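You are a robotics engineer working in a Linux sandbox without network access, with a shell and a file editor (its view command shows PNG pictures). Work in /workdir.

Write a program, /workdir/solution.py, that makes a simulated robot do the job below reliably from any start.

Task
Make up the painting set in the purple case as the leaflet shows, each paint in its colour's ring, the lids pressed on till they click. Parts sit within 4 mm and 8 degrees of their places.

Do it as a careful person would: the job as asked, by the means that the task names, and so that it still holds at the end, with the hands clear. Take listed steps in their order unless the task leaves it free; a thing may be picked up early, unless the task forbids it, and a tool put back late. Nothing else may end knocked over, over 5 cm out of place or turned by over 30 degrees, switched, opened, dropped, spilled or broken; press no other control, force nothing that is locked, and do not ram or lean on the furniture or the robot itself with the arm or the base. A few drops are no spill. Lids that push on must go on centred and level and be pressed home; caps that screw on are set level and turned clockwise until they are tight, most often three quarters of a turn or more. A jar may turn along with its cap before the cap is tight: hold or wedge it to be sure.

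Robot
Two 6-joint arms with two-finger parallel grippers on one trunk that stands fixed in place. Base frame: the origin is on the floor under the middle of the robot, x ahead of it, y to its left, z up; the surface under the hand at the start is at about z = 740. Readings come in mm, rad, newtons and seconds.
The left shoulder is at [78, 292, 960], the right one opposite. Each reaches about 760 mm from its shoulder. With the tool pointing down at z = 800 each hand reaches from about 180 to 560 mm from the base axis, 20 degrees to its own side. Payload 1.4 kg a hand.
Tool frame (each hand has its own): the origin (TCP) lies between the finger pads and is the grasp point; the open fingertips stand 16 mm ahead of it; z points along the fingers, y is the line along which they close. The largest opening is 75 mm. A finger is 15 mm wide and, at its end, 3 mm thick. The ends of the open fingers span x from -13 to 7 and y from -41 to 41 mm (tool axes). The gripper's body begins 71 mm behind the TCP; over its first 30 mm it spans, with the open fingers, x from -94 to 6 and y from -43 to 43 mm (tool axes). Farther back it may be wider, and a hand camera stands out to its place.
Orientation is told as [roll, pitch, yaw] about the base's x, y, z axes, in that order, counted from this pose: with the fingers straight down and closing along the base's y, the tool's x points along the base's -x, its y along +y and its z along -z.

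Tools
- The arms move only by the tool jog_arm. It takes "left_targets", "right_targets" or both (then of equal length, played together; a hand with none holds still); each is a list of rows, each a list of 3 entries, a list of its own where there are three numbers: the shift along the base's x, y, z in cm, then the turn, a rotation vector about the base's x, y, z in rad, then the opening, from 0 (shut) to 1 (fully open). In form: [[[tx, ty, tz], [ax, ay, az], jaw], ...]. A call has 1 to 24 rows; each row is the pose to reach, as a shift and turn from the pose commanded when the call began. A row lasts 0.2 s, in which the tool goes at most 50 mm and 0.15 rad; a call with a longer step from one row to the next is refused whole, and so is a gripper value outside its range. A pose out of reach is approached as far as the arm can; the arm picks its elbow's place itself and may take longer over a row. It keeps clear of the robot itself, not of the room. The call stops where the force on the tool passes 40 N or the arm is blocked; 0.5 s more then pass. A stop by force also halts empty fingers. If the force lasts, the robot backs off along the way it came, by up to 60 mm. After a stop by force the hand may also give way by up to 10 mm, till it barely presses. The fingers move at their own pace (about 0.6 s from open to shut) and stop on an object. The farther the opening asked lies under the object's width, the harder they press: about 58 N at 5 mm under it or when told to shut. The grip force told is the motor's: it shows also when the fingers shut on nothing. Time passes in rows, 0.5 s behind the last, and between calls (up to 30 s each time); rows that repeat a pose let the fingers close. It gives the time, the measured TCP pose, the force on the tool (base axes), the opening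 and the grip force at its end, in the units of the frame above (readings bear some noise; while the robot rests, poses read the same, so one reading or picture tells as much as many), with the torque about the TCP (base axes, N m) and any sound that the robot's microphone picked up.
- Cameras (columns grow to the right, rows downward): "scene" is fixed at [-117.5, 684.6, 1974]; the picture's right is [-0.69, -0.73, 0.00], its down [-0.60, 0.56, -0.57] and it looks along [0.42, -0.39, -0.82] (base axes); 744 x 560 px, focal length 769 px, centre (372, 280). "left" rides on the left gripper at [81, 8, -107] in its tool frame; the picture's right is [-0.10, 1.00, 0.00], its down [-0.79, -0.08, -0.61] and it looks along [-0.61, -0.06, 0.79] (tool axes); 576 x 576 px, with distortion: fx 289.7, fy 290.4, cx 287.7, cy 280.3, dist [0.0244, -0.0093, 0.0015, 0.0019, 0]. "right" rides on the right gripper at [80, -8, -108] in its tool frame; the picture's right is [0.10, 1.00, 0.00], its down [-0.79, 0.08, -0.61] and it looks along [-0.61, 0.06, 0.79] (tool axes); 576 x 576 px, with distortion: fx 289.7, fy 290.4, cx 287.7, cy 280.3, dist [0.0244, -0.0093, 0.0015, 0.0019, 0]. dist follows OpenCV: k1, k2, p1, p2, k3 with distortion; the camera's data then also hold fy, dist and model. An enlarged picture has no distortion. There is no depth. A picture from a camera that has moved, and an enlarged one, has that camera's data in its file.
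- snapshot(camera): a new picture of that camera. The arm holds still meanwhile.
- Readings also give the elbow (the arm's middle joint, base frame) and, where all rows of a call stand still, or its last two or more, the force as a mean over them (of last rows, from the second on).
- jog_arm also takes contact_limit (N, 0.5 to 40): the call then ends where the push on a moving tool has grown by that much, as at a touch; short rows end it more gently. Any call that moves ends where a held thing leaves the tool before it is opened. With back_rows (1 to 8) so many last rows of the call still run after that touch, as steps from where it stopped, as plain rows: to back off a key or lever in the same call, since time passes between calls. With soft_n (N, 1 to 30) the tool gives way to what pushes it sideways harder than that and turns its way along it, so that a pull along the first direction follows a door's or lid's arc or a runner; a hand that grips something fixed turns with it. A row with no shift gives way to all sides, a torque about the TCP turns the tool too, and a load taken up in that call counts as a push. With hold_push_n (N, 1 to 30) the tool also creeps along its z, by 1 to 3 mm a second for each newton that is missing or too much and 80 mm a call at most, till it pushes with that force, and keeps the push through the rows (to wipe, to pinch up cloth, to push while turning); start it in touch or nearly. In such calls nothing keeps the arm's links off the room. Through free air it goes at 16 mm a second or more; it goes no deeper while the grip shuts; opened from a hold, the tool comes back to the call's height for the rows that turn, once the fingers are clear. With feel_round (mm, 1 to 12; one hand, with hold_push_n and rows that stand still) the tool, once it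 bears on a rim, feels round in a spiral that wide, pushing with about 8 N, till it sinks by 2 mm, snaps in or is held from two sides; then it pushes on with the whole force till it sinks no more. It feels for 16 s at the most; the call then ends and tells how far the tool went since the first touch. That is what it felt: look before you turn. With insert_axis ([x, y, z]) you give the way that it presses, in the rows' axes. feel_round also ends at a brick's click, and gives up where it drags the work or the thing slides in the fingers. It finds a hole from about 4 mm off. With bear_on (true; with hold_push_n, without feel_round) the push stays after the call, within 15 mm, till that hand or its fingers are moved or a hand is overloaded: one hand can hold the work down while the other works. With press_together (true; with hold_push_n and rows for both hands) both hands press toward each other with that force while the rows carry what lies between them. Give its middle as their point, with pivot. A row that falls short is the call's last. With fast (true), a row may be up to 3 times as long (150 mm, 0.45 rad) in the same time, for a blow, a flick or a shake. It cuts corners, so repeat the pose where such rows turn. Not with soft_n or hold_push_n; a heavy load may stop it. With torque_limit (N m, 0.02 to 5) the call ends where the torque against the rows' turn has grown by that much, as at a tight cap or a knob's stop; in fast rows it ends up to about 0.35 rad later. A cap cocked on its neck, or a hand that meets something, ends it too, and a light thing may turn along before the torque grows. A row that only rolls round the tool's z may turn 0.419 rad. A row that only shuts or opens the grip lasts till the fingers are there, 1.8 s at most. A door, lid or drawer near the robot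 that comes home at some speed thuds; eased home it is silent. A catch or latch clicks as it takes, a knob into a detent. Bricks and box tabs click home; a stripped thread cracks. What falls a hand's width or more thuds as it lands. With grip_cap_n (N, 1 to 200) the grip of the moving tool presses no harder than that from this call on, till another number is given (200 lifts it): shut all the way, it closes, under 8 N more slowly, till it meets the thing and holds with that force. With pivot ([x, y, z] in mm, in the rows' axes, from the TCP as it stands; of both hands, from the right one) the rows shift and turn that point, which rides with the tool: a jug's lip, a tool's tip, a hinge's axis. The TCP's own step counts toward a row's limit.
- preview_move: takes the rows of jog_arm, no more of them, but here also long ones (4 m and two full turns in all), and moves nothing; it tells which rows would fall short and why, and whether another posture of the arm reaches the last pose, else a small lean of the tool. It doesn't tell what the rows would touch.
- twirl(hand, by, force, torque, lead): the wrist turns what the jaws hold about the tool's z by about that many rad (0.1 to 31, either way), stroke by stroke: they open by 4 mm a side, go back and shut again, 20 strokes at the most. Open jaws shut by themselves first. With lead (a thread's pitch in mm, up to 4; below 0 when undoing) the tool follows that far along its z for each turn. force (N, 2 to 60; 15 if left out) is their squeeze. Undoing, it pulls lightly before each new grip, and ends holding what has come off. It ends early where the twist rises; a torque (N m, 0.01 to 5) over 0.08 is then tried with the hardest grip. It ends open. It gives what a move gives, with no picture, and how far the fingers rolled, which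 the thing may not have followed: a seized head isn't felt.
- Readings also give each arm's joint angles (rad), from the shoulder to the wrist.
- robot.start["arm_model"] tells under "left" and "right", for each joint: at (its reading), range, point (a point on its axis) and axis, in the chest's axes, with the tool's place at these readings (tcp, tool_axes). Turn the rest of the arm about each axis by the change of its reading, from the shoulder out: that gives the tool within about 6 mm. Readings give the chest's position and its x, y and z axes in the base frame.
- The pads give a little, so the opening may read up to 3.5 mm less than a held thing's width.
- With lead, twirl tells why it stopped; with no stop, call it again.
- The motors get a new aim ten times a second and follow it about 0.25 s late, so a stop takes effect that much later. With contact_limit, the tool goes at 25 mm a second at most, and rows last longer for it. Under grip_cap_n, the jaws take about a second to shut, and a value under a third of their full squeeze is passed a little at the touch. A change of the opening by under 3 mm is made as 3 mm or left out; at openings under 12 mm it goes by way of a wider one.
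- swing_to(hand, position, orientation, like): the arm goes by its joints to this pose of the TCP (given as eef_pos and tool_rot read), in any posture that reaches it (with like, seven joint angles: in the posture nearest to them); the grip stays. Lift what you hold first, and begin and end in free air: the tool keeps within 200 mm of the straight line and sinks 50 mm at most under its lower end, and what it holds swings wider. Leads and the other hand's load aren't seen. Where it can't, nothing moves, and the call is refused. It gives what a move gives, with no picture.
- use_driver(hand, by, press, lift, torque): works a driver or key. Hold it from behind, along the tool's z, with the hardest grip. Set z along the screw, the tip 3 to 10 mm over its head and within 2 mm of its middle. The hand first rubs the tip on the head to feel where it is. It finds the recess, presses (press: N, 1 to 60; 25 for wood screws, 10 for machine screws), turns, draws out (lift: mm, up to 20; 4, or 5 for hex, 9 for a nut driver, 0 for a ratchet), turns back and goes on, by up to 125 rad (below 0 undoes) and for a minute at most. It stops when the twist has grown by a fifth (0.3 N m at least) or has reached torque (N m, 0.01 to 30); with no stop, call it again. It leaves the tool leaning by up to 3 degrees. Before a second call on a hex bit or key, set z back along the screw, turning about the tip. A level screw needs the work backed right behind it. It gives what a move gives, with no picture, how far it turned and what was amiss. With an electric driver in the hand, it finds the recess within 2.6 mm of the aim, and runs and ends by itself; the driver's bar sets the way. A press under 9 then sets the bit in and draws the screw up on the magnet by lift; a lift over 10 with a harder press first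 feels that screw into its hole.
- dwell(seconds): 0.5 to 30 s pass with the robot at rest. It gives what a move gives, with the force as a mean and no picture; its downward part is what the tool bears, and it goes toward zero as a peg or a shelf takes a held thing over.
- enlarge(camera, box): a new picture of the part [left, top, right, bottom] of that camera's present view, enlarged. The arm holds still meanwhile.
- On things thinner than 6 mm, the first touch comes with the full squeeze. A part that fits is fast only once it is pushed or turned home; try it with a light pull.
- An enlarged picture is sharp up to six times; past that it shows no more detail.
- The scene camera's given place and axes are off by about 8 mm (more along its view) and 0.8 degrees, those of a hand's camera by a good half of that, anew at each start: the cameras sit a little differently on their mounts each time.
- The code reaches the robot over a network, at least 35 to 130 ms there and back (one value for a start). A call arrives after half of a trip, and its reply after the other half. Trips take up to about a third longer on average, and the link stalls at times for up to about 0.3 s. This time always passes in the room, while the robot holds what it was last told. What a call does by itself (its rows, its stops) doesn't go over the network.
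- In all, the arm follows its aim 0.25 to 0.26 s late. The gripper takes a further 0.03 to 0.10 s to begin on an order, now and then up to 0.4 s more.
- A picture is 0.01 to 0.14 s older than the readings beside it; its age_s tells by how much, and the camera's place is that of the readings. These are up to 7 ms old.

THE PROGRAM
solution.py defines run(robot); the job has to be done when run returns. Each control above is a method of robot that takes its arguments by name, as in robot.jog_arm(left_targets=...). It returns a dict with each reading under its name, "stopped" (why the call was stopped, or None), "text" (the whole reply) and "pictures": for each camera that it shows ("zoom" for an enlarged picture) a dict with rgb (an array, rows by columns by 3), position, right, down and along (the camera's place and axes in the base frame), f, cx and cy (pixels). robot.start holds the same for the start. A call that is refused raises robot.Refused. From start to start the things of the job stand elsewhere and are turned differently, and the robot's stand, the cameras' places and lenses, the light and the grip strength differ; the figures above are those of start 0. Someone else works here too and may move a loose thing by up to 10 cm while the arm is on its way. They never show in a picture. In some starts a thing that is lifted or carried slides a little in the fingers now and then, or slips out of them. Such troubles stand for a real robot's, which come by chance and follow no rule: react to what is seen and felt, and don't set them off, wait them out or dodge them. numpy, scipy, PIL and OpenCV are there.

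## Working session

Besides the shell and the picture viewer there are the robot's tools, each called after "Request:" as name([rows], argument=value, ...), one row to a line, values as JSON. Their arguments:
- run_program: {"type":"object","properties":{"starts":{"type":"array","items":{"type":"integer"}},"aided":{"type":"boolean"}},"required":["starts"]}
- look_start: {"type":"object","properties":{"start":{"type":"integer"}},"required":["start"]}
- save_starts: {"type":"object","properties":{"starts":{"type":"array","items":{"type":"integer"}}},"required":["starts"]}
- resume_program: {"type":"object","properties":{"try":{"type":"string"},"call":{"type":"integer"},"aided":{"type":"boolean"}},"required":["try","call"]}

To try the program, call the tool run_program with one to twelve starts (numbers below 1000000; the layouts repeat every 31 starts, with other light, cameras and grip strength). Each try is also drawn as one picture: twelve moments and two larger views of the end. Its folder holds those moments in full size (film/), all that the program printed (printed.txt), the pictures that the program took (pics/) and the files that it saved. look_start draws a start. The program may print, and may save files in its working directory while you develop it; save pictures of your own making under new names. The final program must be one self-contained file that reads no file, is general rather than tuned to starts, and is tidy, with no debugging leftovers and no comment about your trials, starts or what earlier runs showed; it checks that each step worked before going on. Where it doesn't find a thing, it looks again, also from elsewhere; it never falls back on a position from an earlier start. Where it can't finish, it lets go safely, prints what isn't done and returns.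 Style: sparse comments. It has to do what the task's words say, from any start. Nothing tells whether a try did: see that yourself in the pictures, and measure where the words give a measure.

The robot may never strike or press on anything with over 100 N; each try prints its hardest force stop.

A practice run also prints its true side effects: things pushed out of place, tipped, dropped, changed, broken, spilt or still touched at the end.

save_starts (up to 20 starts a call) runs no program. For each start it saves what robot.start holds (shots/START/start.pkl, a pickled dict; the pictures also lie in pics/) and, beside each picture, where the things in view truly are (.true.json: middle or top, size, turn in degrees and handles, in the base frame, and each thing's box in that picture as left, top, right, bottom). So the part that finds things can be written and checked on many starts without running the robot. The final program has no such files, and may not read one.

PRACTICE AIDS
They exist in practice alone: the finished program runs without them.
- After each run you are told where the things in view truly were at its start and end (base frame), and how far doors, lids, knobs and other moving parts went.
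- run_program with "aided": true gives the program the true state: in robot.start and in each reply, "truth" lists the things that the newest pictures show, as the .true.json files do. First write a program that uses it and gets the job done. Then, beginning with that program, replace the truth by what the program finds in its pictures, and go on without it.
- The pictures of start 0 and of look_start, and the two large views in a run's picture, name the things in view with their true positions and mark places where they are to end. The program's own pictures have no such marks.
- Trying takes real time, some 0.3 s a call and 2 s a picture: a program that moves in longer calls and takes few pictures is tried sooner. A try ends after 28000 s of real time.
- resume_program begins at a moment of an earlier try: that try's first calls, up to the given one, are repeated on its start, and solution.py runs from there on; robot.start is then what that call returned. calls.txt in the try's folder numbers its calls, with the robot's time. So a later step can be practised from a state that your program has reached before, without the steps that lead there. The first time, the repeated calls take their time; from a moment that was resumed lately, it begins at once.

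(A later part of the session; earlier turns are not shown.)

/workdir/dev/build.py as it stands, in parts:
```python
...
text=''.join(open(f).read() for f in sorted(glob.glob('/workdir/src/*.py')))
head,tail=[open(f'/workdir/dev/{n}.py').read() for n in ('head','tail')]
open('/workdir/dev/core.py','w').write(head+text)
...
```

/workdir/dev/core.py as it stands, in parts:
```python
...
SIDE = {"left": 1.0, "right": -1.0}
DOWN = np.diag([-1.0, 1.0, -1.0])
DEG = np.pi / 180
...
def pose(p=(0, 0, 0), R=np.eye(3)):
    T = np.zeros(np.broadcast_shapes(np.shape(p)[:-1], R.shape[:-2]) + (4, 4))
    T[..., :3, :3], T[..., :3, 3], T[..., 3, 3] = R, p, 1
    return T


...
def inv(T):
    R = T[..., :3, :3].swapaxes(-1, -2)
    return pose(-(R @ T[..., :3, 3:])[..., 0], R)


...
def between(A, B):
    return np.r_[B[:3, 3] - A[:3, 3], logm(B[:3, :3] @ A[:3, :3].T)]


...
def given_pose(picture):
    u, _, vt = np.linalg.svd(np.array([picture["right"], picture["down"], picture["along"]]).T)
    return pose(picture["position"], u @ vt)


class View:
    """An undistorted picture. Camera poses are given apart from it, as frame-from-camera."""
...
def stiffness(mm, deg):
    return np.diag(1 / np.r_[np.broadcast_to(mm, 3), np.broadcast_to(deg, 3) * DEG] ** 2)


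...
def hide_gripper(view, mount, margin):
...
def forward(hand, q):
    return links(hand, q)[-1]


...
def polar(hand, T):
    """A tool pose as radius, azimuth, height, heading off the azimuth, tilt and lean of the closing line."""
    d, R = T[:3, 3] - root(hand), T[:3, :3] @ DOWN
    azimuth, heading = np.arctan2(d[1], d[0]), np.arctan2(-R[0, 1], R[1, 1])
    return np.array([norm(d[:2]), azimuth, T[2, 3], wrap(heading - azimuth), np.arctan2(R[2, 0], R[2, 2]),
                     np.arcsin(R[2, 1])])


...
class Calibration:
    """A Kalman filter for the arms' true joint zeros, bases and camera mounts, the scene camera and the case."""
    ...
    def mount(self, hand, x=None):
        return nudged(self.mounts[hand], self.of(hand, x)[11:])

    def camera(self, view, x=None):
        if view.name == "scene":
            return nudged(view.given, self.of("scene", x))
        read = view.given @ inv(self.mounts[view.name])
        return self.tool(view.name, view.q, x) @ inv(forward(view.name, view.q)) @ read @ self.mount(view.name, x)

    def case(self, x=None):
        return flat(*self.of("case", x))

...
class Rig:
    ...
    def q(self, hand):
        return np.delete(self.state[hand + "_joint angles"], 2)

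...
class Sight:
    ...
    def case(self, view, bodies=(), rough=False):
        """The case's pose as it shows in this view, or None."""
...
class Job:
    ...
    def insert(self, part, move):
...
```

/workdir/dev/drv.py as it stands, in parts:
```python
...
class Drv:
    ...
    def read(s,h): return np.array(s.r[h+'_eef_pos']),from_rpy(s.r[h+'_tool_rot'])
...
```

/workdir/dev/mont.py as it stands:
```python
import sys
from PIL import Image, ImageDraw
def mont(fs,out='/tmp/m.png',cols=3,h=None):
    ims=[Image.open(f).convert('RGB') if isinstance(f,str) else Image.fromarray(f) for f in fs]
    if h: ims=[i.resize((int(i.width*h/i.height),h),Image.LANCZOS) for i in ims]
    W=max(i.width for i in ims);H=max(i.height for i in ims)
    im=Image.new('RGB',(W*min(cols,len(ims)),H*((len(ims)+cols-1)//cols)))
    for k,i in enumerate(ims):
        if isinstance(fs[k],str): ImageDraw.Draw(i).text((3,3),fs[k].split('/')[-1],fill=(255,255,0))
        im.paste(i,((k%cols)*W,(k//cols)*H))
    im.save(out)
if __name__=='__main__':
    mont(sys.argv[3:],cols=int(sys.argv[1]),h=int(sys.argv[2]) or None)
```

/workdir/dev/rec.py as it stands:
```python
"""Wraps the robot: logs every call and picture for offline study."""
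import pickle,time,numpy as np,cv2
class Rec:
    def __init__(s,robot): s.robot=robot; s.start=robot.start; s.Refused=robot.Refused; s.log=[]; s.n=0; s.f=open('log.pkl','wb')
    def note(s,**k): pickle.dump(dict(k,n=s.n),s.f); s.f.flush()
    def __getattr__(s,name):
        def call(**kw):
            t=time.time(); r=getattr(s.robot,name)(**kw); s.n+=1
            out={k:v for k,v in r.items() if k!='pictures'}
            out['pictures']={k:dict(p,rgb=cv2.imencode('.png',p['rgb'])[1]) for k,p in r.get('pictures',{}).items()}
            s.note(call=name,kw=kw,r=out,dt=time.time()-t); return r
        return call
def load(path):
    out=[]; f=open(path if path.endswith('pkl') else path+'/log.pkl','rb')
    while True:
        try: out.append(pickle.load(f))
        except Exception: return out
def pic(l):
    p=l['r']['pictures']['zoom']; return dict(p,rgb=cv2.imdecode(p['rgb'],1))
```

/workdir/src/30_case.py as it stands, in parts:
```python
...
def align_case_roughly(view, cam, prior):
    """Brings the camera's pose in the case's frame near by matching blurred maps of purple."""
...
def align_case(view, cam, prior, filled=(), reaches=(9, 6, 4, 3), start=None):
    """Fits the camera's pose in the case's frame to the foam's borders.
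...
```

```bash
cd /workdir && grep -v -e '^chest' -e '^right joints' -e '^stops' -e '^left joints' runs/012_start6/printed.txt | cut -c1-200 | grep -v settle | head -150
```

```text
[4] case scene 770 0.86 0.15
[7] case left 922 0.92 0.62
[9] case left 831 0.90 0.32
[11] case left 722 0.78 0.84
[13] case left 761 0.88 0.72
[15] case left 706 0.84 0.92
[20] case right 811 0.87 0.60
[22] case right 783 0.94 3.05
[24] case right 804 0.92 4.86
[26] case right 700 0.80 1.21
[28] case right 761 0.80 2.76
[40] scan scene [('lid', [319.0, -146.0]), ('pink', [252.0, -231.0]), ('yellow', [378.0, -242.0])]
[40] scan scene [('heart', [251.0, 166.0]), ('lid', [319.0, -146.0]), ('lid', [249.0, -74.0]), ('pink', [252.0, -230.0]), ('blue', [265.0, 40.0])]
[40] scan scene [('daisy', [298.0, 526.0]), ('brush', [275.0, 396.0]), ('brush', [318.0, 400.0])]
[40] scan scene [('lid', [468.0, -232.0]), ('lid', [319.0, -146.0]), ('red', [502.0, -160.0]), ('lid', [659.0, -238.0]), ('yellow', [378.0, -242.0])]
[40] scan scene [('lid', [468.0, -232.0]), ('frog', [584.0, 191.0]), ('butterfly', [606.0, 63.0]), ('red', [502.0, -160.0]), ('lid', [319.0, -146.0]), ('yellow', [378.0, -242.0]), ('green', [628.0, -6
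[40] scan scene [('paw', [555.0, 433.0]), ('frog', [584.0, 192.0]), ('star', [631.0, 502.0]), ('daisy', [298.0, 526.0]), ('brush', [318.0, 401.0])]
[40] scan scene [('lid', [659.0, -237.0])]
[40] scan scene [('lid', [659.0, -238.0]), ('butterfly', [606.0, 63.0]), ('frog', [584.0, 191.0]), ('green', [628.0, -60.0])]
[40] scan scene [('paw', [555.0, 433.0]), ('frog', [584.0, 191.0]), ('star', [631.0, 501.0])]
[40] PLAN butterfly [606.1  63.2] left 34.00 butterfly 3.73
[43] scan left []
butterfly: it is not where it was
[44] PLAN daisy [298.1 526. ] left 0.00 daisy 1.00
[46] lying daisy [ 1.1  2.7 -0.1] 739.94 0.88 1.00
[46] PLAN daisy [299.1 528.7] left 0.00 daisy 1.00
[49] lying daisy [-0.2 -0.2  0.7] 740.63 0.88 1.00
[51] gripped [ 0.2 -0.   0.2] 38.60 39.67 23.10
[52] in hand [1.2 0.2 0.2] [ 0.7 -1.2  0.2] 0.89 0.54
[56] in hand [0.  0.1 0.1] [-0.3 -0.3  0.2] 0.89 0.54
[57] case left 289 0.62 0.77
[61] over [ 1.1  1.8 -0. ] [ 0.  -0.   0.2]
[63] down [0.  0.6 3.8] [1.7, -2.6, 3.4]
[66] placed [-0.4  1.4  1.5] [-0.7  0.  -0.2] 0.68
[66] PLAN star [630.7 501.5] left 27.00 star 1.63
[68] lying star [12.6  4.4  9.4] 749.37 0.84 1.00
[68] PLAN star [643.3 505.9] left 34.00 star 2.34
[71] lying star [-10.   -4.7  -7.9] 741.49 0.95 1.00
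[76] gripped [-1.  -0.2 -3.3] 25.50 42.17 22.00
star: the fingers missed it
[77] PLAN paw [555.1 433.5] left 0.00 paw 1.00
[79] lying paw [3.7 4.5 0.2] 740.15 0.86 1.00
[79] PLAN paw [558.8 438. ] left 0.00 paw 1.00
[82] lying paw [-1.4 -2.6  1.4] 741.51 0.84 1.00
[86] gripped [ 0.3 -0.7 -0.2] 45.10 46.04 23.70
[87] in hand [-0.8  2.2 -0.5] [0.5 2.5 0.6] 0.90 0.69
[91] in hand [0.2 0.1 0.3] [-0.7 -1.4  0.5] 0.94 0.70
[92] case left 265 0.69 0.57
[96] over [-0.2 -1.1  0.5] [-0.2 -0.2 -0.1]
[98] down [0.1 0.1 3.4] [1.0, -0.1, 1.3]
[101] placed [ 0.3  0.2 -3.2] [ 7.1 -8.6 -0.5] 0.67
[101] PLAN frog [583.9 191.4] left 0.00 frog 1.00
[103] lying frog [15.  -7.   8.3] 748.26 0.59 0.91
[103] PLAN frog [598.9 184.4] left 19.00 frog 1.37
[105] lying frog [-2.5  4.3 -1. ] 747.24 0.76 1.00
[105] PLAN frog [596.5 188.6] left 0.00 frog 1.28
frog: stopped on the way: stopped in row 23 (left hand): the force on the tool passed its limit at 40 N (the readings are from after the stop); the commanded pose is now the measured one
[107] PLAN heart [251.2 166.1] left 0.00 heart 1.00
[109] scan left []
heart: it is not where it was
[110] PLAN brush [318.2 400.5] left 0.00 slot 1 0.00
[112] lying brush [ 0.4 -0.3 -3. ] 748.98 0.89 1.00
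[112] PLAN brush [318.6 400.2] left 0.00 slot 1 0.00
[115] lying brush [ 0.3 -0.7  0.1] 749.07 0.88 1.00
[120] gripped [-2.3 -1.1 -1. ] 9.00 10.00 23.80
[121] in hand [-0.4  0.8  2.4] [4.  0.4 0. ] 0.91 0.58
[124] in hand [ 0.1 -0.1 -0.3] [-0.  -0.4 -0.1] 0.96 0.58
[125] case left 424 0.89 5.44
[129] over [1.2 0.2 0.6] [-0.2 -0.4 -0. ]
[131] down [1.4 0.5 8.2] [-0.4, 0.0, 0.9]
[132] wiggled [3.2 0.9 5.5] [-0.2, -0.1, 0.1]
[133] wiggled [3.7 0.7 3. ] [1.6, -1.4, 0.3]
[136] placed [-4.5  1.4 10.2] [-0.3 14.5 -0.1] 0.83
[136] PLAN brush [274.5 395.9] left 0.00 slot 2 0.18
[138] lying brush [-1.   0.1 -3.2] 748.81 0.91 1.00
[138] PLAN brush [273.5 396. ] left 0.00 slot 2 0.34
[141] lying brush [ 0.9 -1.   0.6] 749.41 0.90 1.00
[146] gripped [ 1.7 -0.3 -0. ] 9.20 10.00 24.50
[147] in hand [-0.3  1.7  1. ] [ 3.3  0.3 -0.5] 0.93 0.60
[150] in hand [-0.1 -0.2  0.1] [ 0.   0.1 -0.1] 0.97 0.60
[151] case left 302 0.90 4.50
[155] over [ 0.1 -0.9  0.6] [-0.5  0.1  0.2]
[157] down [1.7 0.1 8.2] [-0.4, 0.4, 0.4]
[158] wiggled [2.4 0.3 4.9] [0.7, -0.7, 0.6]
[159] wiggled [2.7 0.2 2.4] [2.3, -3.6, 0.9]
[162] placed [-2.6  1.9  9.6] [-0.3 13.9 -0.5] 0.82
[162] PLAN blue [265.4  40.3] left 0.00 blue 0.00
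[164] lying blue [-1.1  0.8  0.9] 740.85 0.87 1.00
[164] PLAN blue [264.3  41. ] left 0.00 blue 0.00
[167] lying blue [ 1.6  0.9 -2. ] 738.88 0.88 1.00
[172] gripped [-0.6  0.6 -0.2] 28.80 29.96 24.20
[173] in hand [-0.2 -0.3 -0.3] [ 0.1 -0.3 -0. ] 0.94 0.57
[176] in hand [ 0.1 -0.  -0.1] [-0.  -0.1 -0. ] 0.94 0.57
[177] case left 341 0.93 4.35
[181] over [-0.9  2.  -4.3] [0.2 0.4 0.2]
[183] down [ 3.6 -0.4  5.9] [8.0, -4.9, 1.9]
[184] wiggled [4.5 1.  5.3] [-3.3, 2.5, 4.2]
[185] wiggled [ 4.4 -0.1  5.5] [5.3, -1.9, 3.8]
[186] wiggled [5.2 0.1 5.6] [4.1, -1.9, 2.6]
[189] placed [ 1.   1.1 -1.2] [ 3.3 -3.4  0. ] 0.78
[189] PLAN green [627.9 -60.2] left 40.00 green 3.33
[191] lying green [ 7.4 -2.9  2. ] 741.99 0.66 1.00
[191] PLAN green [635.3 -63.1] left 45.00 green 3.62
[194] lying green [-5.   2.  -2.8] 739.17 0.68 0.95
[198] gripped [-0.3 -0.5 -0.4] 28.80 29.97 23.30
[199] in hand [ 2.2 -1.8 -1.7] [2.9 3.6 0. ] 0.89 0.69
[202] in hand [-0.1 -0.1 -0.1] [-0.   0.1 -0. ] 0.84 0.69
[203] case left 251 0.91 5.39
[207] over [ 0.1  0.1 -0.1] [-0.1 -0.1  0.1]
[209] down [ 2.  -0.9  6.5] [-1.6, 0.2, 2.3]
[210] wiggled [ 3.3 -1.7  7.2] [3.4, -0.6, 1.2]
[211] wiggled [ 5.2 -2.5  7.1] [2.3, 0.3, 2.4]
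[212] wiggled [ 6.3 -2.9  7.1] [3.2, -0.1, 3.5]
[215] placed [-0.1 -1.   0.9] [-0.4  0.  -0. ] 0.71
[215] PLAN red [ 502.2 -160.1] left 34.00 red 1.31
[217] lying red [ 8.1 -9.9  7.6] 747.57 0.76 1.00
[217] PLAN red [ 510.2 -170. ] left 40.00 red 2.25
red: it is not between the fingers
[221] PLAN pink [ 252.  -230.4] left 19.00 pink 0.12
[223] lying pink [-1.   2.6  0.6] 740.56 0.83 1.00
[223] PLAN pink [ 251.1 -227.8] left 19.00 pink 0.11
[226] lying pink [-1.5 -1.8 -1.7] 738.91 0.91 1.00
[231] gripped [-0.9 -0.3 -0.2] 28.80 29.98 21.70
[232] in hand [-0.3 -0.6  0.3] [-0.8 -0.1 -0. ] 0.84 0.62
[235] in hand [-0.1 -0.1 -0.1] [-0.   0.1 -0. ] 0.78 0.62
[236] case left 154 0.99 3.73
[240] over [-1.7 -1.2 -2.8] [-0.1  0.4 -0.3]
[242] down [ 0.5 -1.6  5.9] [-2.9, 3.1, 2.7]
[243] wiggled [ 2.6 -1.2  6.6] [4.2, -3.8, 2.1]
[244] wiggled [ 3.6 -3.1  6.6] [4.4, -2.4, 2.8]
[245] wiggled [ 4.1 -3.8  6.6] [9.7, -5.8, 2.0]
[248] placed [ 2.4 -0.5  4.1] [ -0.4 -18.9   0.1] 0.80
[248] PLAN yellow [ 377.5 -241.6] left 34.00 yellow 1.18
[250] lying yellow [ 0.1 -1.5 -3.5] 736.46 0.71 1.00
[250] PLAN yellow [ 377.6 -243.1] left 34.00 yellow 1.18
[253] lying yellow [-1.   1.1  2.7] 739.14 0.81 1.00
[255] gripped [ 0.9 -0.3 -0. ] 28.80 29.96 23.10
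[256] in hand [-1.1  2.1  2.7] [-3.7 -0.2 -0. ] 0.70 0.65
[259] in hand [0.  0.4 0.2] [-0.6 -0.2  0. ] 0.82 0.64
[260] case left 285 0.85 5.13
[264] over [-2.5  0.2 -2.6] [-0.   0.2 -0.2]
[266] down [ 2.4 -0.9 10.5] [-2.5, 0.7, 3.3]
[267] wiggled [ 3.2 -2.8 10.4] [-2.7, 1.5, 4.4]
[268] wiggled [ 3.5 -3.6 10. ] [-1.7, 1.8, 7.2]
[269] wiggled [ 3.8 -4.1 10.4] [4.3, -0.3, 5.1]
[272] placed [1.  6.4 9.7] [ -8.3 -11.3   0.1] 0.44
[272] PLAN lid [249.2 -73.6] left 0.00 red 0.00
[274] lying lid [-2.1 -0.1 -1. ] 738.95 0.84 1.00
[274] PLAN lid [247.1 -73.8] left 0.00 red 0.25
[277] lying lid [1.4 0.7 0.1] 739.08 0.97 1.00
```

View /workdir/runs/012_start6/film.png

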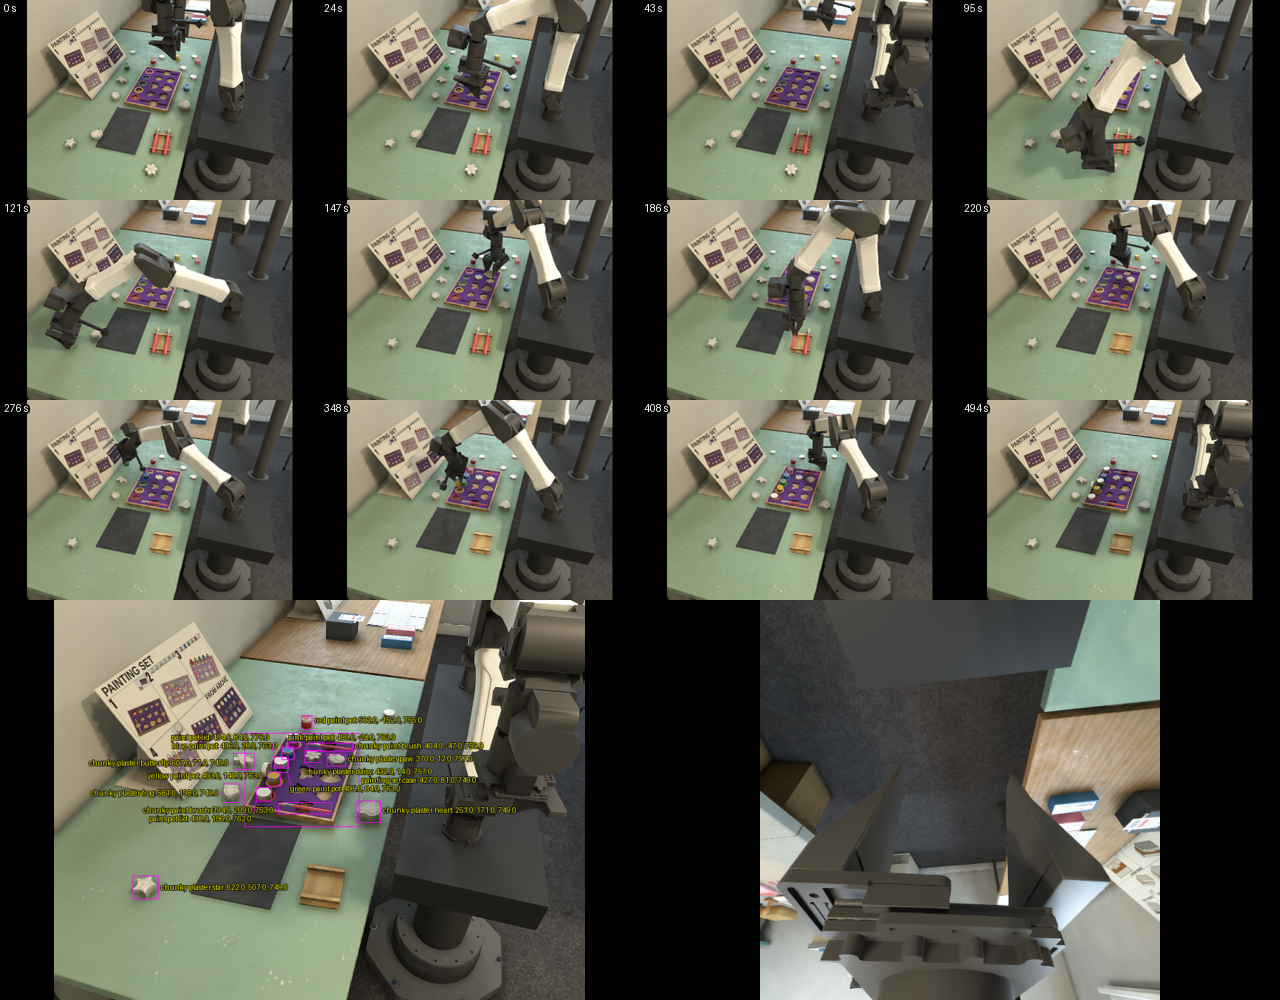

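```bash
cd /workdir && ls runs/012_start6 | head -100 | tr '\n' ' '; ls runs/012_start6/pics | head -40 | tr '\n' ' '; python3 dev/mont.py 8 0 $(ls runs/012_start6/fit_*.jpg | head -48); cp /tmp/m.png /tmp/m1.png
cat > dev/pp.py <<'EOF'
"""pp.py RUN cols height n n n : montage of the pictures of these calls"""
import sys; sys.path.insert(0,'/workdir/dev')
from rec import *; from mont import mont
import glob
d=glob.glob('/workdir/runs/'+sys.argv[1]+'*')[0]; L={l['n']:l for l in load(d) if 'call' in l}
ims=[]
for n in map(int,sys.argv[4:]):
    while 'zoom' not in L[n]['r']['pictures']: n-=1
    im=pic(L[n])['rgb'].copy(); cv2.putText(im,str(n),(5,25),0,.9,(255,255,0),2); ims.append(im)
mont(ims,cols=int(sys.argv[2]),h=int(sys.argv[3]) or None)
EOF
python3 dev/pp.py 012_start6 3 500 43 109 103 68 220 217
```

```text
calls.txt film film.png fit_0046.jpg fit_0049.jpg fit_0052.jpg fit_0056.jpg fit_0066.jpg fit_0068.jpg fit_0071.jpg fit_0079.jpg fit_0082.jpg fit_0087.jpg fit_0091.jpg fit_0101.jpg fit_0103.jpg fit_0105.jpg fit_0112.jpg fit_0115.jpg fit_0121.jpg fit_0124.jpg fit_0136.jpg fit_0138.jpg fit_0141.jpg fit_0147.jpg fit_0150.jpg fit_0162.jpg fit_0164.jpg fit_0167.jpg fit_0173.jpg fit_0176.jpg fit_0189.jpg fit_0191.jpg fit_0194.jpg fit_0199.jpg fit_0202.jpg fit_0215.jpg fit_0217.jpg fit_0223.jpg fit_0226.jpg fit_0232.jpg fit_0235.jpg fit_0248.jpg fit_0250.jpg fit_0253.jpg fit_0256.jpg fit_0259.jpg fit_0272.jpg fit_0274.jpg fit_0277.jpg fit_0283.jpg fit_0286.jpg fit_0302.jpg fit_0304.jpg fit_0307.jpg fit_0312.jpg fit_0315.jpg fit_0331.jpg fit_0336.jpg fit_0339.jpg fit_0342.jpg fit_0345.jpg fit_0361.jpg fit_0363.jpg fit_0366.jpg fit_0369.jpg fit_0372.jpg fit_0388.jpg log.pkl pics printed.txt solution.py 000_left.json 000_left.png 000_right.json 000_right.png 000_scene.json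 000_scene.png 003_zoom.json 003_zoom.png 004_zoom.json 004_zoom.png 008_zoom.json 008_zoom.png 011_zoom.json 011_zoom.png 013_zoom.json 013_zoom.png 016_zoom.json 016_zoom.png 018_zoom.json 018_zoom.png 025_zoom.json 025_zoom.png 027_zoom.json 027_zoom.png 029_zoom.json 029_zoom.png 032_zoom.json 032_zoom.png 034_zoom.json 034_zoom.png 038_zoom.json 038_zoom.png 039_zoom.json 039_zoom.png 040_zoom.json 040_zoom.png 041_zoom.json 041_zoom.png 042_zoom.json 042_zoom.png 
```

View /tmp/m1.png

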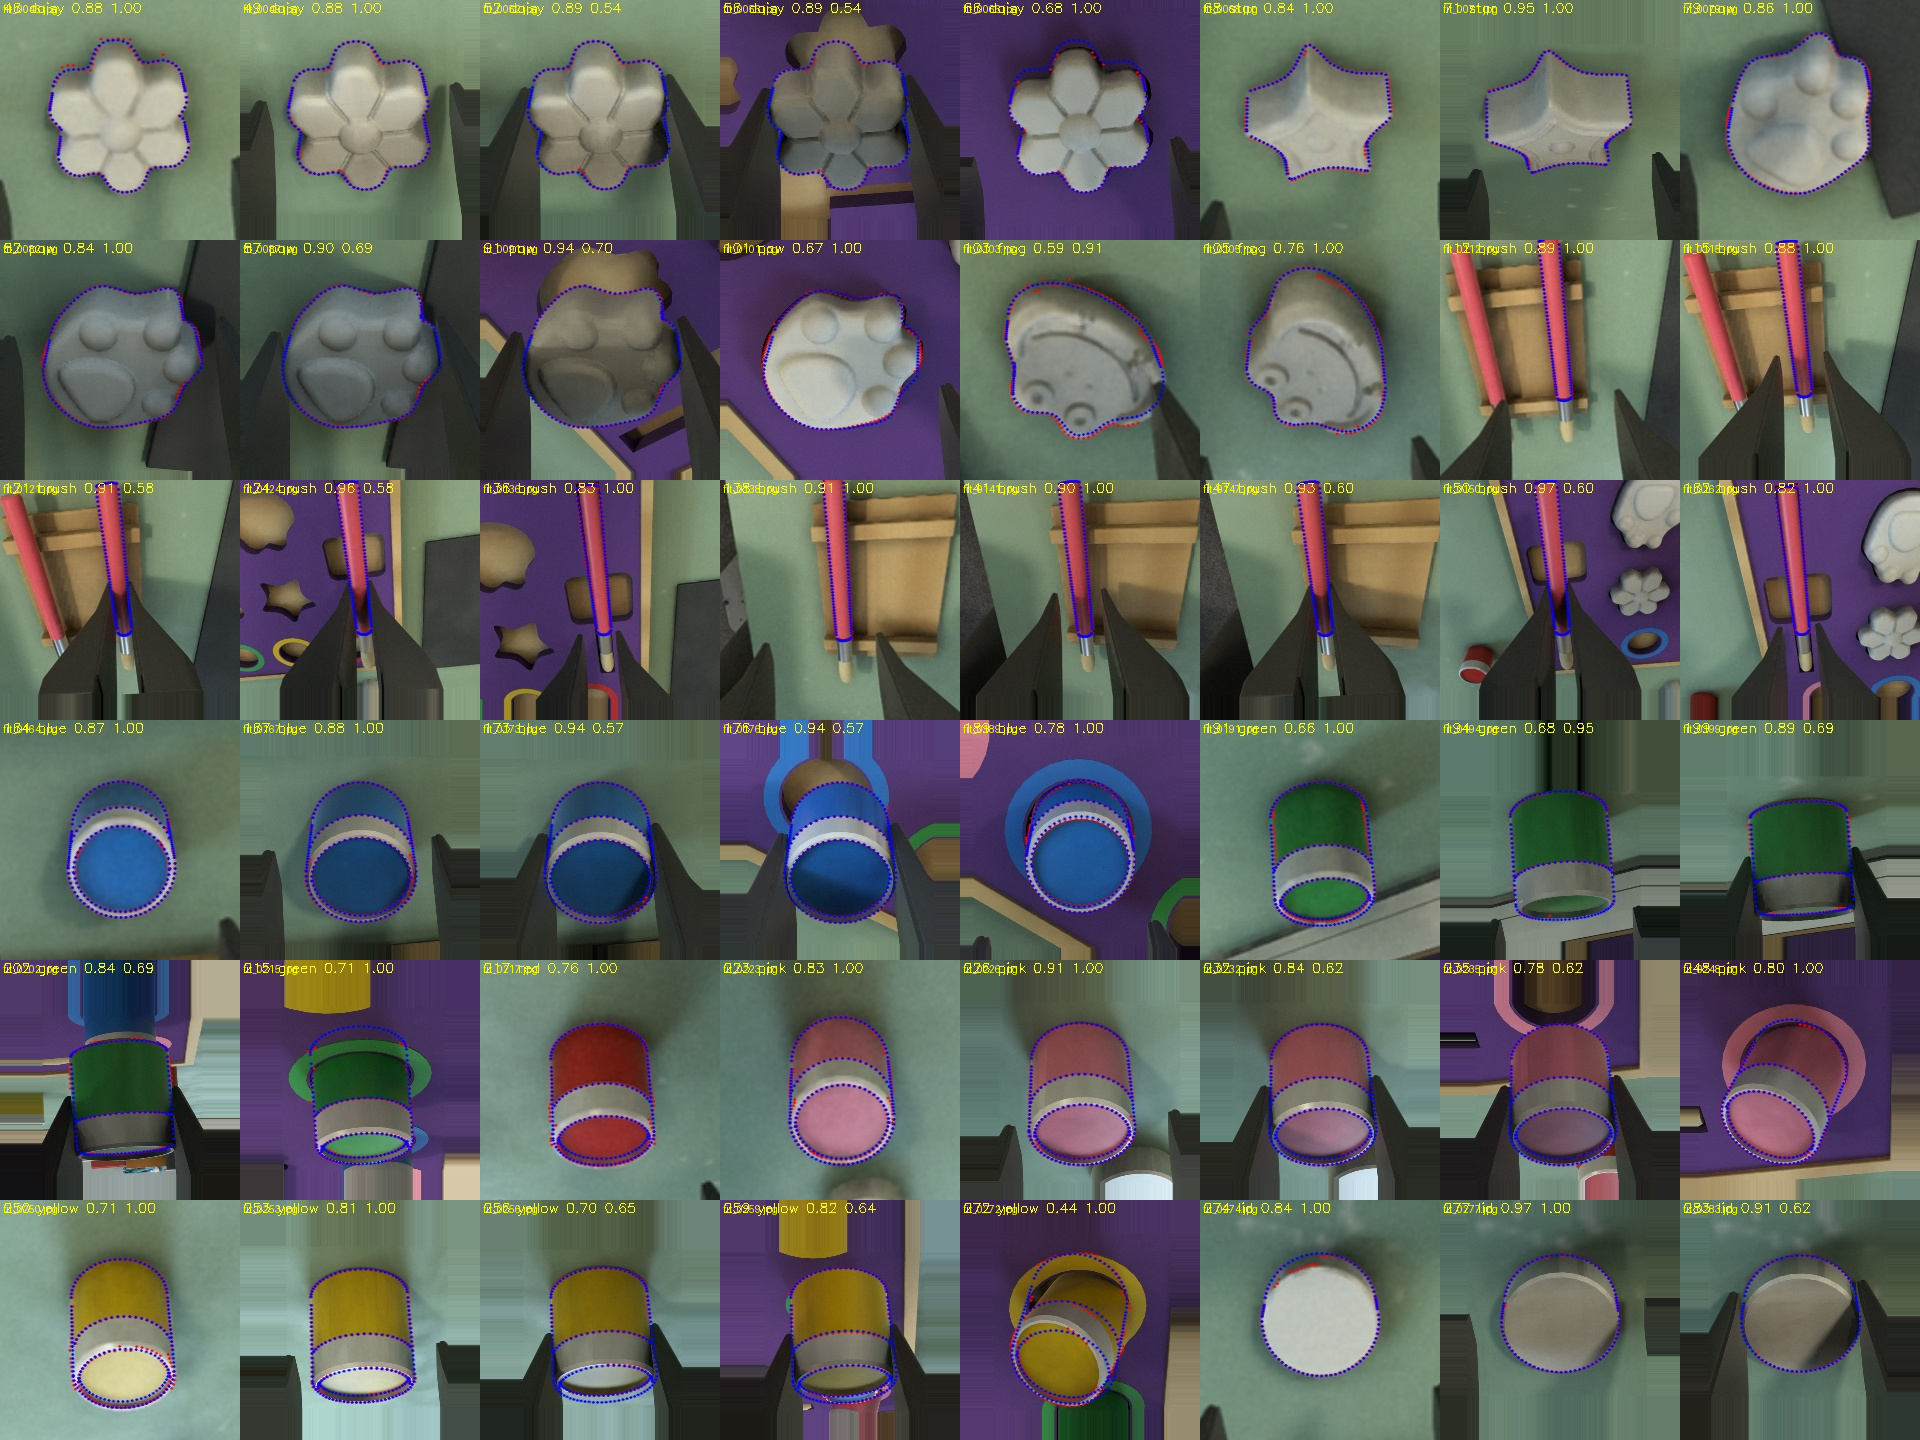

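View /tmp/m.png

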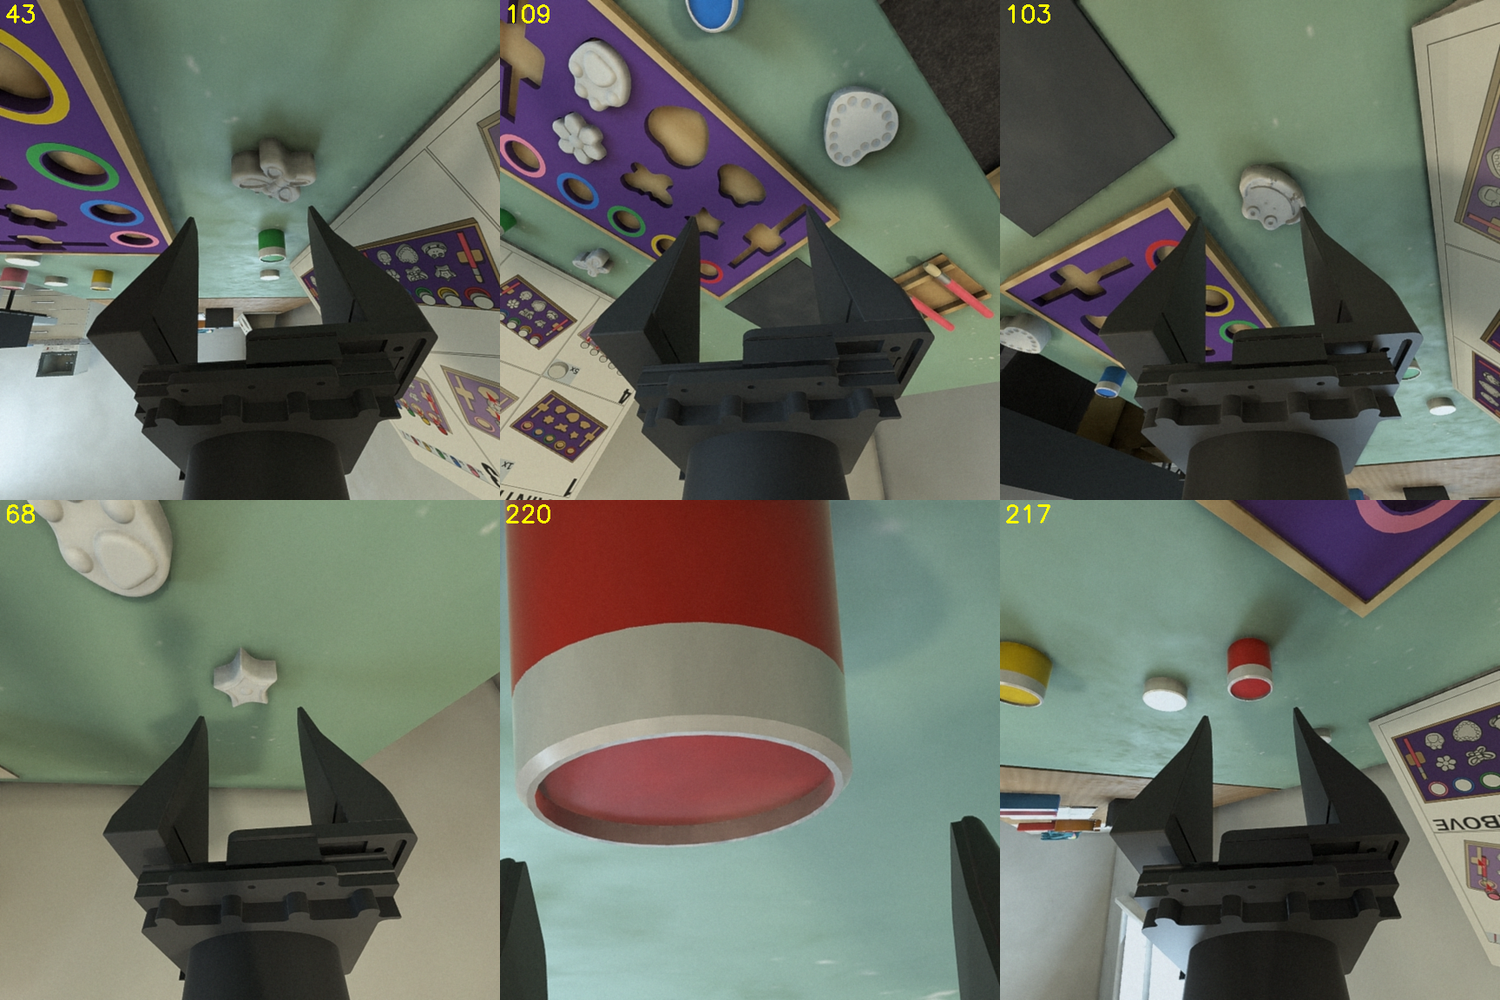

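```bash
cd /workdir && cat > dev/rp.py <<'EOF'
"""Replay helpers."""
import sys,glob,pickle; sys.path.insert(0,'/workdir/dev')
from core import *; import core; from rec import *; from mont import mont; from common import *
np.set_printoptions(suppress=True,precision=1,linewidth=190)
def rd(r,h): return pose(r[h+'_eef_pos'],Rotation.from_euler('xyz',r[h+'_tool_rot']).as_matrix()@DOWN)
def qq(r,h): return np.delete(r[h+'_joint angles'],2)
class Run:
    def __init__(s,name):
        s.d=glob.glob('/workdir/runs/'+name+'*')[0]; s.all=load(s.d); s.L={l['n']:l for l in s.all if 'call' in l}
        s.fits=[l for l in s.all if l.get('tag')=='fit']
        n=int(s.d.split('start')[-1]); import json
        j=lambda h:json.load(open(f'{s.d}/pics/000_{h}.json'))
        s.mounts={}
        for l in s.L.values():
            if l['call']=='enlarge' and l['kw']['camera'] in SIDE and l['kw']['camera'] not in s.mounts and l['kw']['box'][2]-l['kw']['box'][0]>570:
                h=l['kw']['camera']; s.mounts[h]=inv(rd(l['r'],h))@given_pose(l['r']['pictures']['zoom'])
    def cal(s,n):
        c=Calibration(s.mounts); f=min(s.fits,key=lambda f:abs(f['n']-n)); c.x=f['x'].copy(); return c
    def view(s,n,cal=None):
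        l=s.L[n]; h=l['kw']['camera']; v=View(pic(l),h)
        if h in SIDE: v.q,v.opening=qq(l['r'],h),l['r'][h+'_opening']; hide_gripper(v,(cal or s.cal(n)).mount(h),1.5)
        return v
EOF
cat > /tmp/a.py <<'EOF'
import sys; sys.path.insert(0,'/workdir/dev')
from rp import *
R=Run('012_start6')
for n in [41,42,43,45,46,67,68,102,103,104,105,106,107,108,109,216,217]:
    l=R.L[n]; r=l['r']; h='left'; q=np.array(r[h+'_joint angles'])
    print(n,l['call'],len(l['kw'].get('left_targets',[])),q.round(2).tolist(),polar(h,rd(r,h))/[1,DEG,1,DEG,DEG,DEG],'fk',between(forward(h,qq(r,h)),rd(r,h))[:3],r['stopped'] and r['stopped'][:30])
print(R.L[108]['r']['text'][:600])
print(R.L[104]['r']['text'][:300])
EOF
python3 /tmp/a.py
```

```text
Traceback (most recent call last):
  File "/tmp/a.py", line 3, in <module>
    R=Run('012_start6')
  File "/workdir/dev/rp.py", line 16, in __init__
    h=l['kw']['camera']; s.mounts[h]=inv(rd(l['r'],h))@given_pose(l['r']['pictures']['zoom'])
                                         ~~^^^^^^^^^^
  File "/workdir/dev/rp.py", line 5, in rd
    def rd(r,h): return pose(r[h+'_eef_pos'],Rotation.from_euler('xyz',r[h+'_tool_rot']).as_matrix()@DOWN)
                             ~^^^^^^^^^^^^^^
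KeyError: 'left_eef_pos'
```

```bash
cd /workdir && python3 - <<'EOF'
s=open('dev/rp.py').read()
s=s.replace("""        s.fits=[""","""        last={}
        for n in sorted(s.L):
            r=s.L[n]['r']; last.update({k:v for k,v in r.items() if k.startswith(('left','right'))}); r.update(last)
        s.fits=[""")
open('dev/rp.py','w').write(s)
EOF
python3 /tmp/a.py
```

```text
41 swing_to 0 [-0.02, -0.1, 0.0, 2.09, 0.9, 1.58, -0.0] [260.1   1.1 934.8  -0.4  14.6   0.4] fk [ 0.4 -0.5  0.2] None
42 jog_arm 12 [0.32, 1.17, 0.0, 0.69, 0.86, 1.06, -0.96] [590.9 -23.2 823.5 -55.3  36.9   4.7] fk [-0.   0.5 -1. ] None
43 enlarge 0 [0.32, 1.17, 0.0, 0.69, 0.86, 1.06, -0.96] [590.9 -23.2 823.5 -55.3  36.9   4.7] fk [-0.   0.5 -1. ] None
45 jog_arm 18 [-0.76, 0.47, 0.0, 1.92, 0.67, 1.59, -0.4] [331.6  47.4 814.9 -26.6   3.8   3. ] fk [-0.1  0.2 -0.1] None
46 enlarge 0 [-0.76, 0.47, 0.0, 1.92, 0.67, 1.59, -0.4] [331.6  47.4 814.9 -26.6   3.8   3. ] fk [-0.1  0.2 -0.1] None
67 jog_arm 20 [-0.37, 1.14, 0.0, 0.74, 0.7, 1.54, -0.07] [602.7  21.2 823.3  -4.3  32.2   0.7] fk [0.2 0.5 0.4] None
68 enlarge 0 [-0.37, 1.14, 0.0, 0.74, 0.7, 1.54, -0.07] [602.7  21.2 823.3  -4.3  32.2   0.7] fk [0.2 0.5 0.4] None
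102 jog_arm 7 [0.28, 1.14, 0.0, 0.74, 1.19, 1.57, -1.69] [ 537.9  -11.4  815.  -101.6   -0.7    4.5] fk [ 0.3 -0.   0.4] None
103 enlarge 0 [0.28, 1.14, 0.0, 0.74, 1.19, 1.57, -1.69] [ 537.9  -11.4  815.  -101.6   -0.7    4.5] fk [ 0.3 -0.   0.4] None
104 jog_arm 5 [0.18, 1.23, 0.0, 0.58, 1.19, 1.26, -1.21] [539.3 -11.5 805.  -69.4  19.4   1.4] fk [ 0.1 -0.2  0.5] None
105 enlarge 0 [0.18, 1.23, 0.0, 0.58, 1.19, 1.26, -1.21] [539.3 -11.5 805.  -69.4  19.4   1.4] fk [ 0.1 -0.2  0.5] None
106 jog_arm 24 [0.18, 1.32, 0.0, 0.48, 1.2, 1.62, 0.42] [523.8 -11.6 785.4  25.5   8.8  -1.1] fk [-0.4 -0.1 -0.2] stopped in row 23 (left hand):
107 jog_arm 1 [0.18, 1.3, 0.0, 0.48, 1.2, 1.63, 0.42] [523.6 -11.3 790.8  25.3   9.3  -0.6] fk [-0.  -0.2  0. ] None
108 jog_arm 8 [0.47, 0.05, 0.0, 2.45, 0.57, 1.58, 1.29] [236.3 -37.1 822.6  83.9   1.6  -3.7] fk [ 0.4 -0.3  0.3] None
109 enlarge 0 [0.47, 0.05, 0.0, 2.45, 0.57, 1.58, 1.29] [236.3 -37.1 822.6  83.9   1.6  -3.7] fk [ 0.4 -0.3  0.3] None
216 jog_arm 6 [0.81, 1.18, 0.0, 0.68, 0.59, 1.52, -0.05] [634.8 -47.  835.3  -3.4  39.6  -0.4] fk [-0.3 -0.   0.1] None
217 enlarge 0 [0.81, 1.18, 0.0, 0.68, 0.59, 1.52, -0.05] [634.8 -47.  835.3  -3.4  39.6  -0.4] fk [-0.3 -0.   0.1] None
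clock: 169.4
left_eef_pos: [248.6, 157.6, 822.6]
left_tool_rot: [-0.064, -0.028, 0.82]
left_force: [5.0, -0.9, -0.9]
left_ft_torque: [0.02, 0.08, -0.04]
left_opening: 65.0
left_gripper_force: 0.0
left_joint angles: [0.473, 0.051, 0.0, 2.449, 0.574, 1.58, 1.292]
left_elbow: [89.9, 285.0, 1224.0]
right_eef_pos: [38.3, -422.7, 1024.5]
right_tool_rot: [0.0, -0.141, -1.75]
right_force: [0.5, -0.5, -0.1]
right_ft_torque: [-0.01, 0.04, -0.01]
right_opening: 75.0
right_gripper_force: 0.0
right_joint angles: [-1.745, -0.497, 0.0, 2.0, 1.499, 1.573, 0.005]
right_elbow: [78.2, -196.1, 1192.1]
left joints
clock: 159.8
left_eef_pos: [588.6, 192.9, 805.0]
left_tool_rot: [0.025, -0.339, -1.419]
left_force: [12.2, -1.7, -2.5]
left_ft_torque: [0.07, 0.03, -0.06]
left_opening: 54.3
left_gripper_force: 0.0
left_joint angles: [0.178, 1.227, 0.0, 0.583, 1.194, 1.26, -1.213]
left_elbow: [324.2, 252.1, 1049.1]
```

```bash
cd /workdir && cat > /tmp/a.py <<'EOF'
import sys; sys.path.insert(0,'/workdir/dev')
from rp import *
R=Run('012_start6')
for n in [7,9,11,13,15,20,22,24,26,28,43,46,49,57,68,79,92,103,105,109,112,125,151,164,177,191,203,217,236,260]:
    l=R.L[n]; r=l['r']; p=r['pictures']['zoom']; h=l['kw']['camera']; cal=R.cal(min(n,100)); v=R.view(n,cal)
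    x=between(rd(r,h)@R.mounts[h],v.given)
    cam=cal.camera(v); e0=inv(cal.case())@cam
    eye=align_case_roughly(v,e0,stiffness(40,10)); eye,H,good,share=align_case(v,eye,stiffness(10,3))
    y=between(cam,cal.case()@eye)
    print(n,h[0],'age',p.get('age_s'),'moved',x[:3],x[3:]/DEG,'err',y[:3],y[3:]/DEG,good,round(share,2),len(R.L[n-1]['kw'].get(h+'_targets',[])))
print(R.L[109]['r']['text']); print({k:v for k,v in R.L[109]['r'].items() if k not in('pictures','truth','text') and not k.startswith(('left','right'))})
for row in R.L[106]['kw']['left_targets']: print(np.array(row[0])*10,np.array(row[1])/DEG)
EOF
python3 /tmp/a.py
```

```text
7 l age 0.037 moved [ 0. -0.  0.] [ 0. -0. -0.] err [ 0.2 -0.2  0.3] [ 0.1  0.  -0. ] 919 0.92 5
9 l age 0.055 moved [-0.4  0.1  0.4] [0.1 0.  0.2] err [0.8 0.6 0.5] [-0.   0.1  0. ] 836 0.9 11
11 l age 0.027 moved [ 0.3  0.1 -0.1] [-0.   0.1  0.2] err [-0.4 -0.3 -0.5] [-0.  -0.1  0.1] 723 0.78 7
13 l age 0.041 moved [ 0.9  0.3 -0.4] [-0.1 -0.1  0.1] err [ 0.2 -0.6  0.3] [ 0.1  0.1 -0.2] 761 0.88 11
15 l age 0.047 moved [ 1.3 -0.2  0.4] [-0.1 -0.   0.1] err [-0.6  1.  -0.4] [-0.1 -0.2  0. ] 705 0.84 7
20 r age 0.03 moved [-0. -0.  0.] [-0. -0.  0.] err [1.5 0.4 0.5] [-0.1  0.5 -0.2] 811 0.87 8
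22 r age 0.024 moved [1.7 0.1 1.1] [ 0.3 -0.3 -0. ] err [1.4 0.7 4.6] [ 0.6 -1.   0.2] 782 0.94 10
24 r age 0.022 moved [-1.1 -1.  -1.7] [-0.   0.2 -0. ] err [-3.4 -2.  -5.7] [-0.2  1.5  0.3] 805 0.92 5
26 r age 0.033 moved [-0.5  0.5 -0.5] [-0.  0. -0.] err [0.2 0.9 0.5] [ 0.1  0.  -0.2] 698 0.8 10
28 r age 0.03 moved [-0.   1.2 -0.4] [-0.1 -0.1 -0.1] err [-2.  -0.6 -1.9] [-0.3 -0.1  0.2] 760 0.8 5
43 l age 0.025 moved [ 0.7 -1.   1.8] [-0.  -0.   0.1] err [-13.9   6.2 -16.7] [1.2 3.2 0.1] 261 0.82 12
46 l age 0.051 moved [-0.4  0.4  0.4] [0.1 0.  0.2] err [-0.  0.  0.] [-0. -0. -0.] 0 0.0 18
49 l age 0.034 moved [-0.9  0.3 -0. ] [ 0.1 -0.   0.1] err [0. 0. 0.] [-0. -0. -0.] 0 0.0 3
57 l age 0.025 moved [1.7 0.7 0.3] [-0.1 -0.1  0.2] err [ 0.2 -1.   0.8] [ 0.1  0.  -0.1] 307 0.59 0
68 l age 0.029 moved [-1.7 -0.4 -1.3] [-0.2  0.6  0.3] err [0. 0. 0.] [0. 0. 0.] 0 0.0 20
79 l age 0.048 moved [-1.1 -0.6 -0.4] [-0.1  0.4  0.3] err [-0.  0.  0.] [0. 0. 0.] 0 0.0 12
92 l age 0.054 moved [ 1.1 -0.   0.1] [-0.  -0.1  0.2] err [0.5 0.4 0.1] [ 0.  -0.1  0.1] 295 0.61 0
103 l age 0.051 moved [ 0.5  0.7 -1.2] [0.1 0.2 0.3] err [-10.7   4.3 -10.1] [0.8 1.7 0.3] 195 0.91 7
105 l age 0.054 moved [ 2.3 -0.6  6.3] [-0.2 -0.9  0.2] err [-9.8  0.8 -7.6] [ 0.4  0.9 -0.3] 324 0.75 5
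109 l age 0.024 moved [-0.3 -1.1  1. ] [-0.  -0.1  0.1] err [ 48.1 -14.4  33.6] [-4.2 -8.5 -1.5] 659 0.84 8
112 l age 0.036 moved [1.  0.3 0.2] [-0.  -0.1  0.1] err [0. 0. 0.] [ 0. -0.  0.] 0 0.0 23
125 l age 0.05 moved [-0.   0.3  0.2] [0.1 0.  0.2] err [6.3 4.6 0.5] [-0.1  0.  -1.5] 449 0.82 0
151 l age 0.048 moved [-0.1  0.4  0.1] [0.  0.1 0.2] err [0.3 5.1 0.2] [-0.  -0.1 -1.5] 333 0.67 0
164 l age 0.055 moved [-0.4  0.6  0.2] [ 0.  -0.   0.2] err [ 2.8  7.5 -3. ] [ 0.1 -0.5 -1.5] 232 0.75 4
177 l age 0.027 moved [-0.5 -0.2  0.6] [0.  0.1 0.1] err [-2.5  1.  -1.4] [ 0.3  0.2 -1.8] 381 0.73 0
191 l age 0.023 moved [ 0.8  0.1 -1.1] [-0.1 -0.   0.2] err [-6.2  0.9 -1.9] [ 0.3  0.7 -0.6] 0 0.0 11
203 l age 0.054 moved [ 1.1  0.5 -0.8] [-0.   0.2  0.2] err [ 7.  -1.9 -0.2] [-0.1 -0.  -1.8] 297 0.6 0
217 l age 0.034 moved [-0.4  0.8 -1.9] [0.3 0.4 0.2] err [ 0.2  2.  -3.9] [ 3.5  3.4 -1.8] 35 0.88 6
236 l age 0.054 moved [1.7 1.3 0.1] [ 0.1 -0.   0.4] err [ 0.5 -1.8  0.8] [ 0.7 -0.4 -1.7] 192 0.5 0
260 l age 0.028 moved [ 1.3 -0.  -0. ] [-0.   0.   0.2] err [ 7.5 -1.3  0.3] [ 0.1  0.  -1.6] 388 0.62 0
1.01 times; it has an f, cx and cy of its own
{'stopped': None, '1.01 times; it has an f, cx and cy of its own': ''}
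[-3.9  0.4 -8.1] [0.4 1.5 4.2]
[ -7.7   0.7 -16.2] [0.9 2.9 8.4]
[ -7.5   0.5 -15.7] [ 0.9  3.1 12.9]
[ -7.3   0.3 -15.1] [ 0.9  3.3 17.4]
[ -7.1   0.1 -14.7] [ 0.9  3.5 21.8]
[ -6.9  -0.1 -14.2] [ 0.9  3.8 26.3]
[ -6.7  -0.3 -13.7] [ 0.9  4.1 30.7]
[ -6.6  -0.4 -13.3] [ 0.9  4.4 35.2]
[ -6.4  -0.6 -12.9] [ 0.9  4.8 39.6]
[ -6.3  -0.8 -12.5] [ 0.8  5.2 44.1]
[ -6.2  -0.9 -12.1] [ 0.8  5.6 48.5]
[ -6.   -1.  -11.7] [ 0.7  6.1 53. ]
[ -5.9  -1.2 -11.4] [ 0.6  6.6 57.4]
[ -5.8  -1.3 -11. ] [ 0.5  7.1 61.8]
[ -5.8  -1.4 -10.7] [ 0.4  7.7 66.3]
[ -5.7  -1.5 -10.3] [ 0.3  8.3 70.7]
[ -5.6  -1.6 -10. ] [ 0.1  8.9 75.1]
[-5.6 -1.7 -9.7] [-0.1  9.5 79.5]
[-5.6 -1.7 -9.4] [-0.3 10.2 83.9]
[-10.9  -0.8 -14.5] [ 0.5 11.6 88.4]
[-16.3   0.2 -19.6] [ 1.3 13.1 92.9]
[-17.5   0.3 -19.4] [ 1.1 13.8 97.3]
[-18.5   0.4 -19.2] [  0.8  14.5 101.7]
[-19.6   0.5 -19. ] [  0.5  15.3 106.1]
```

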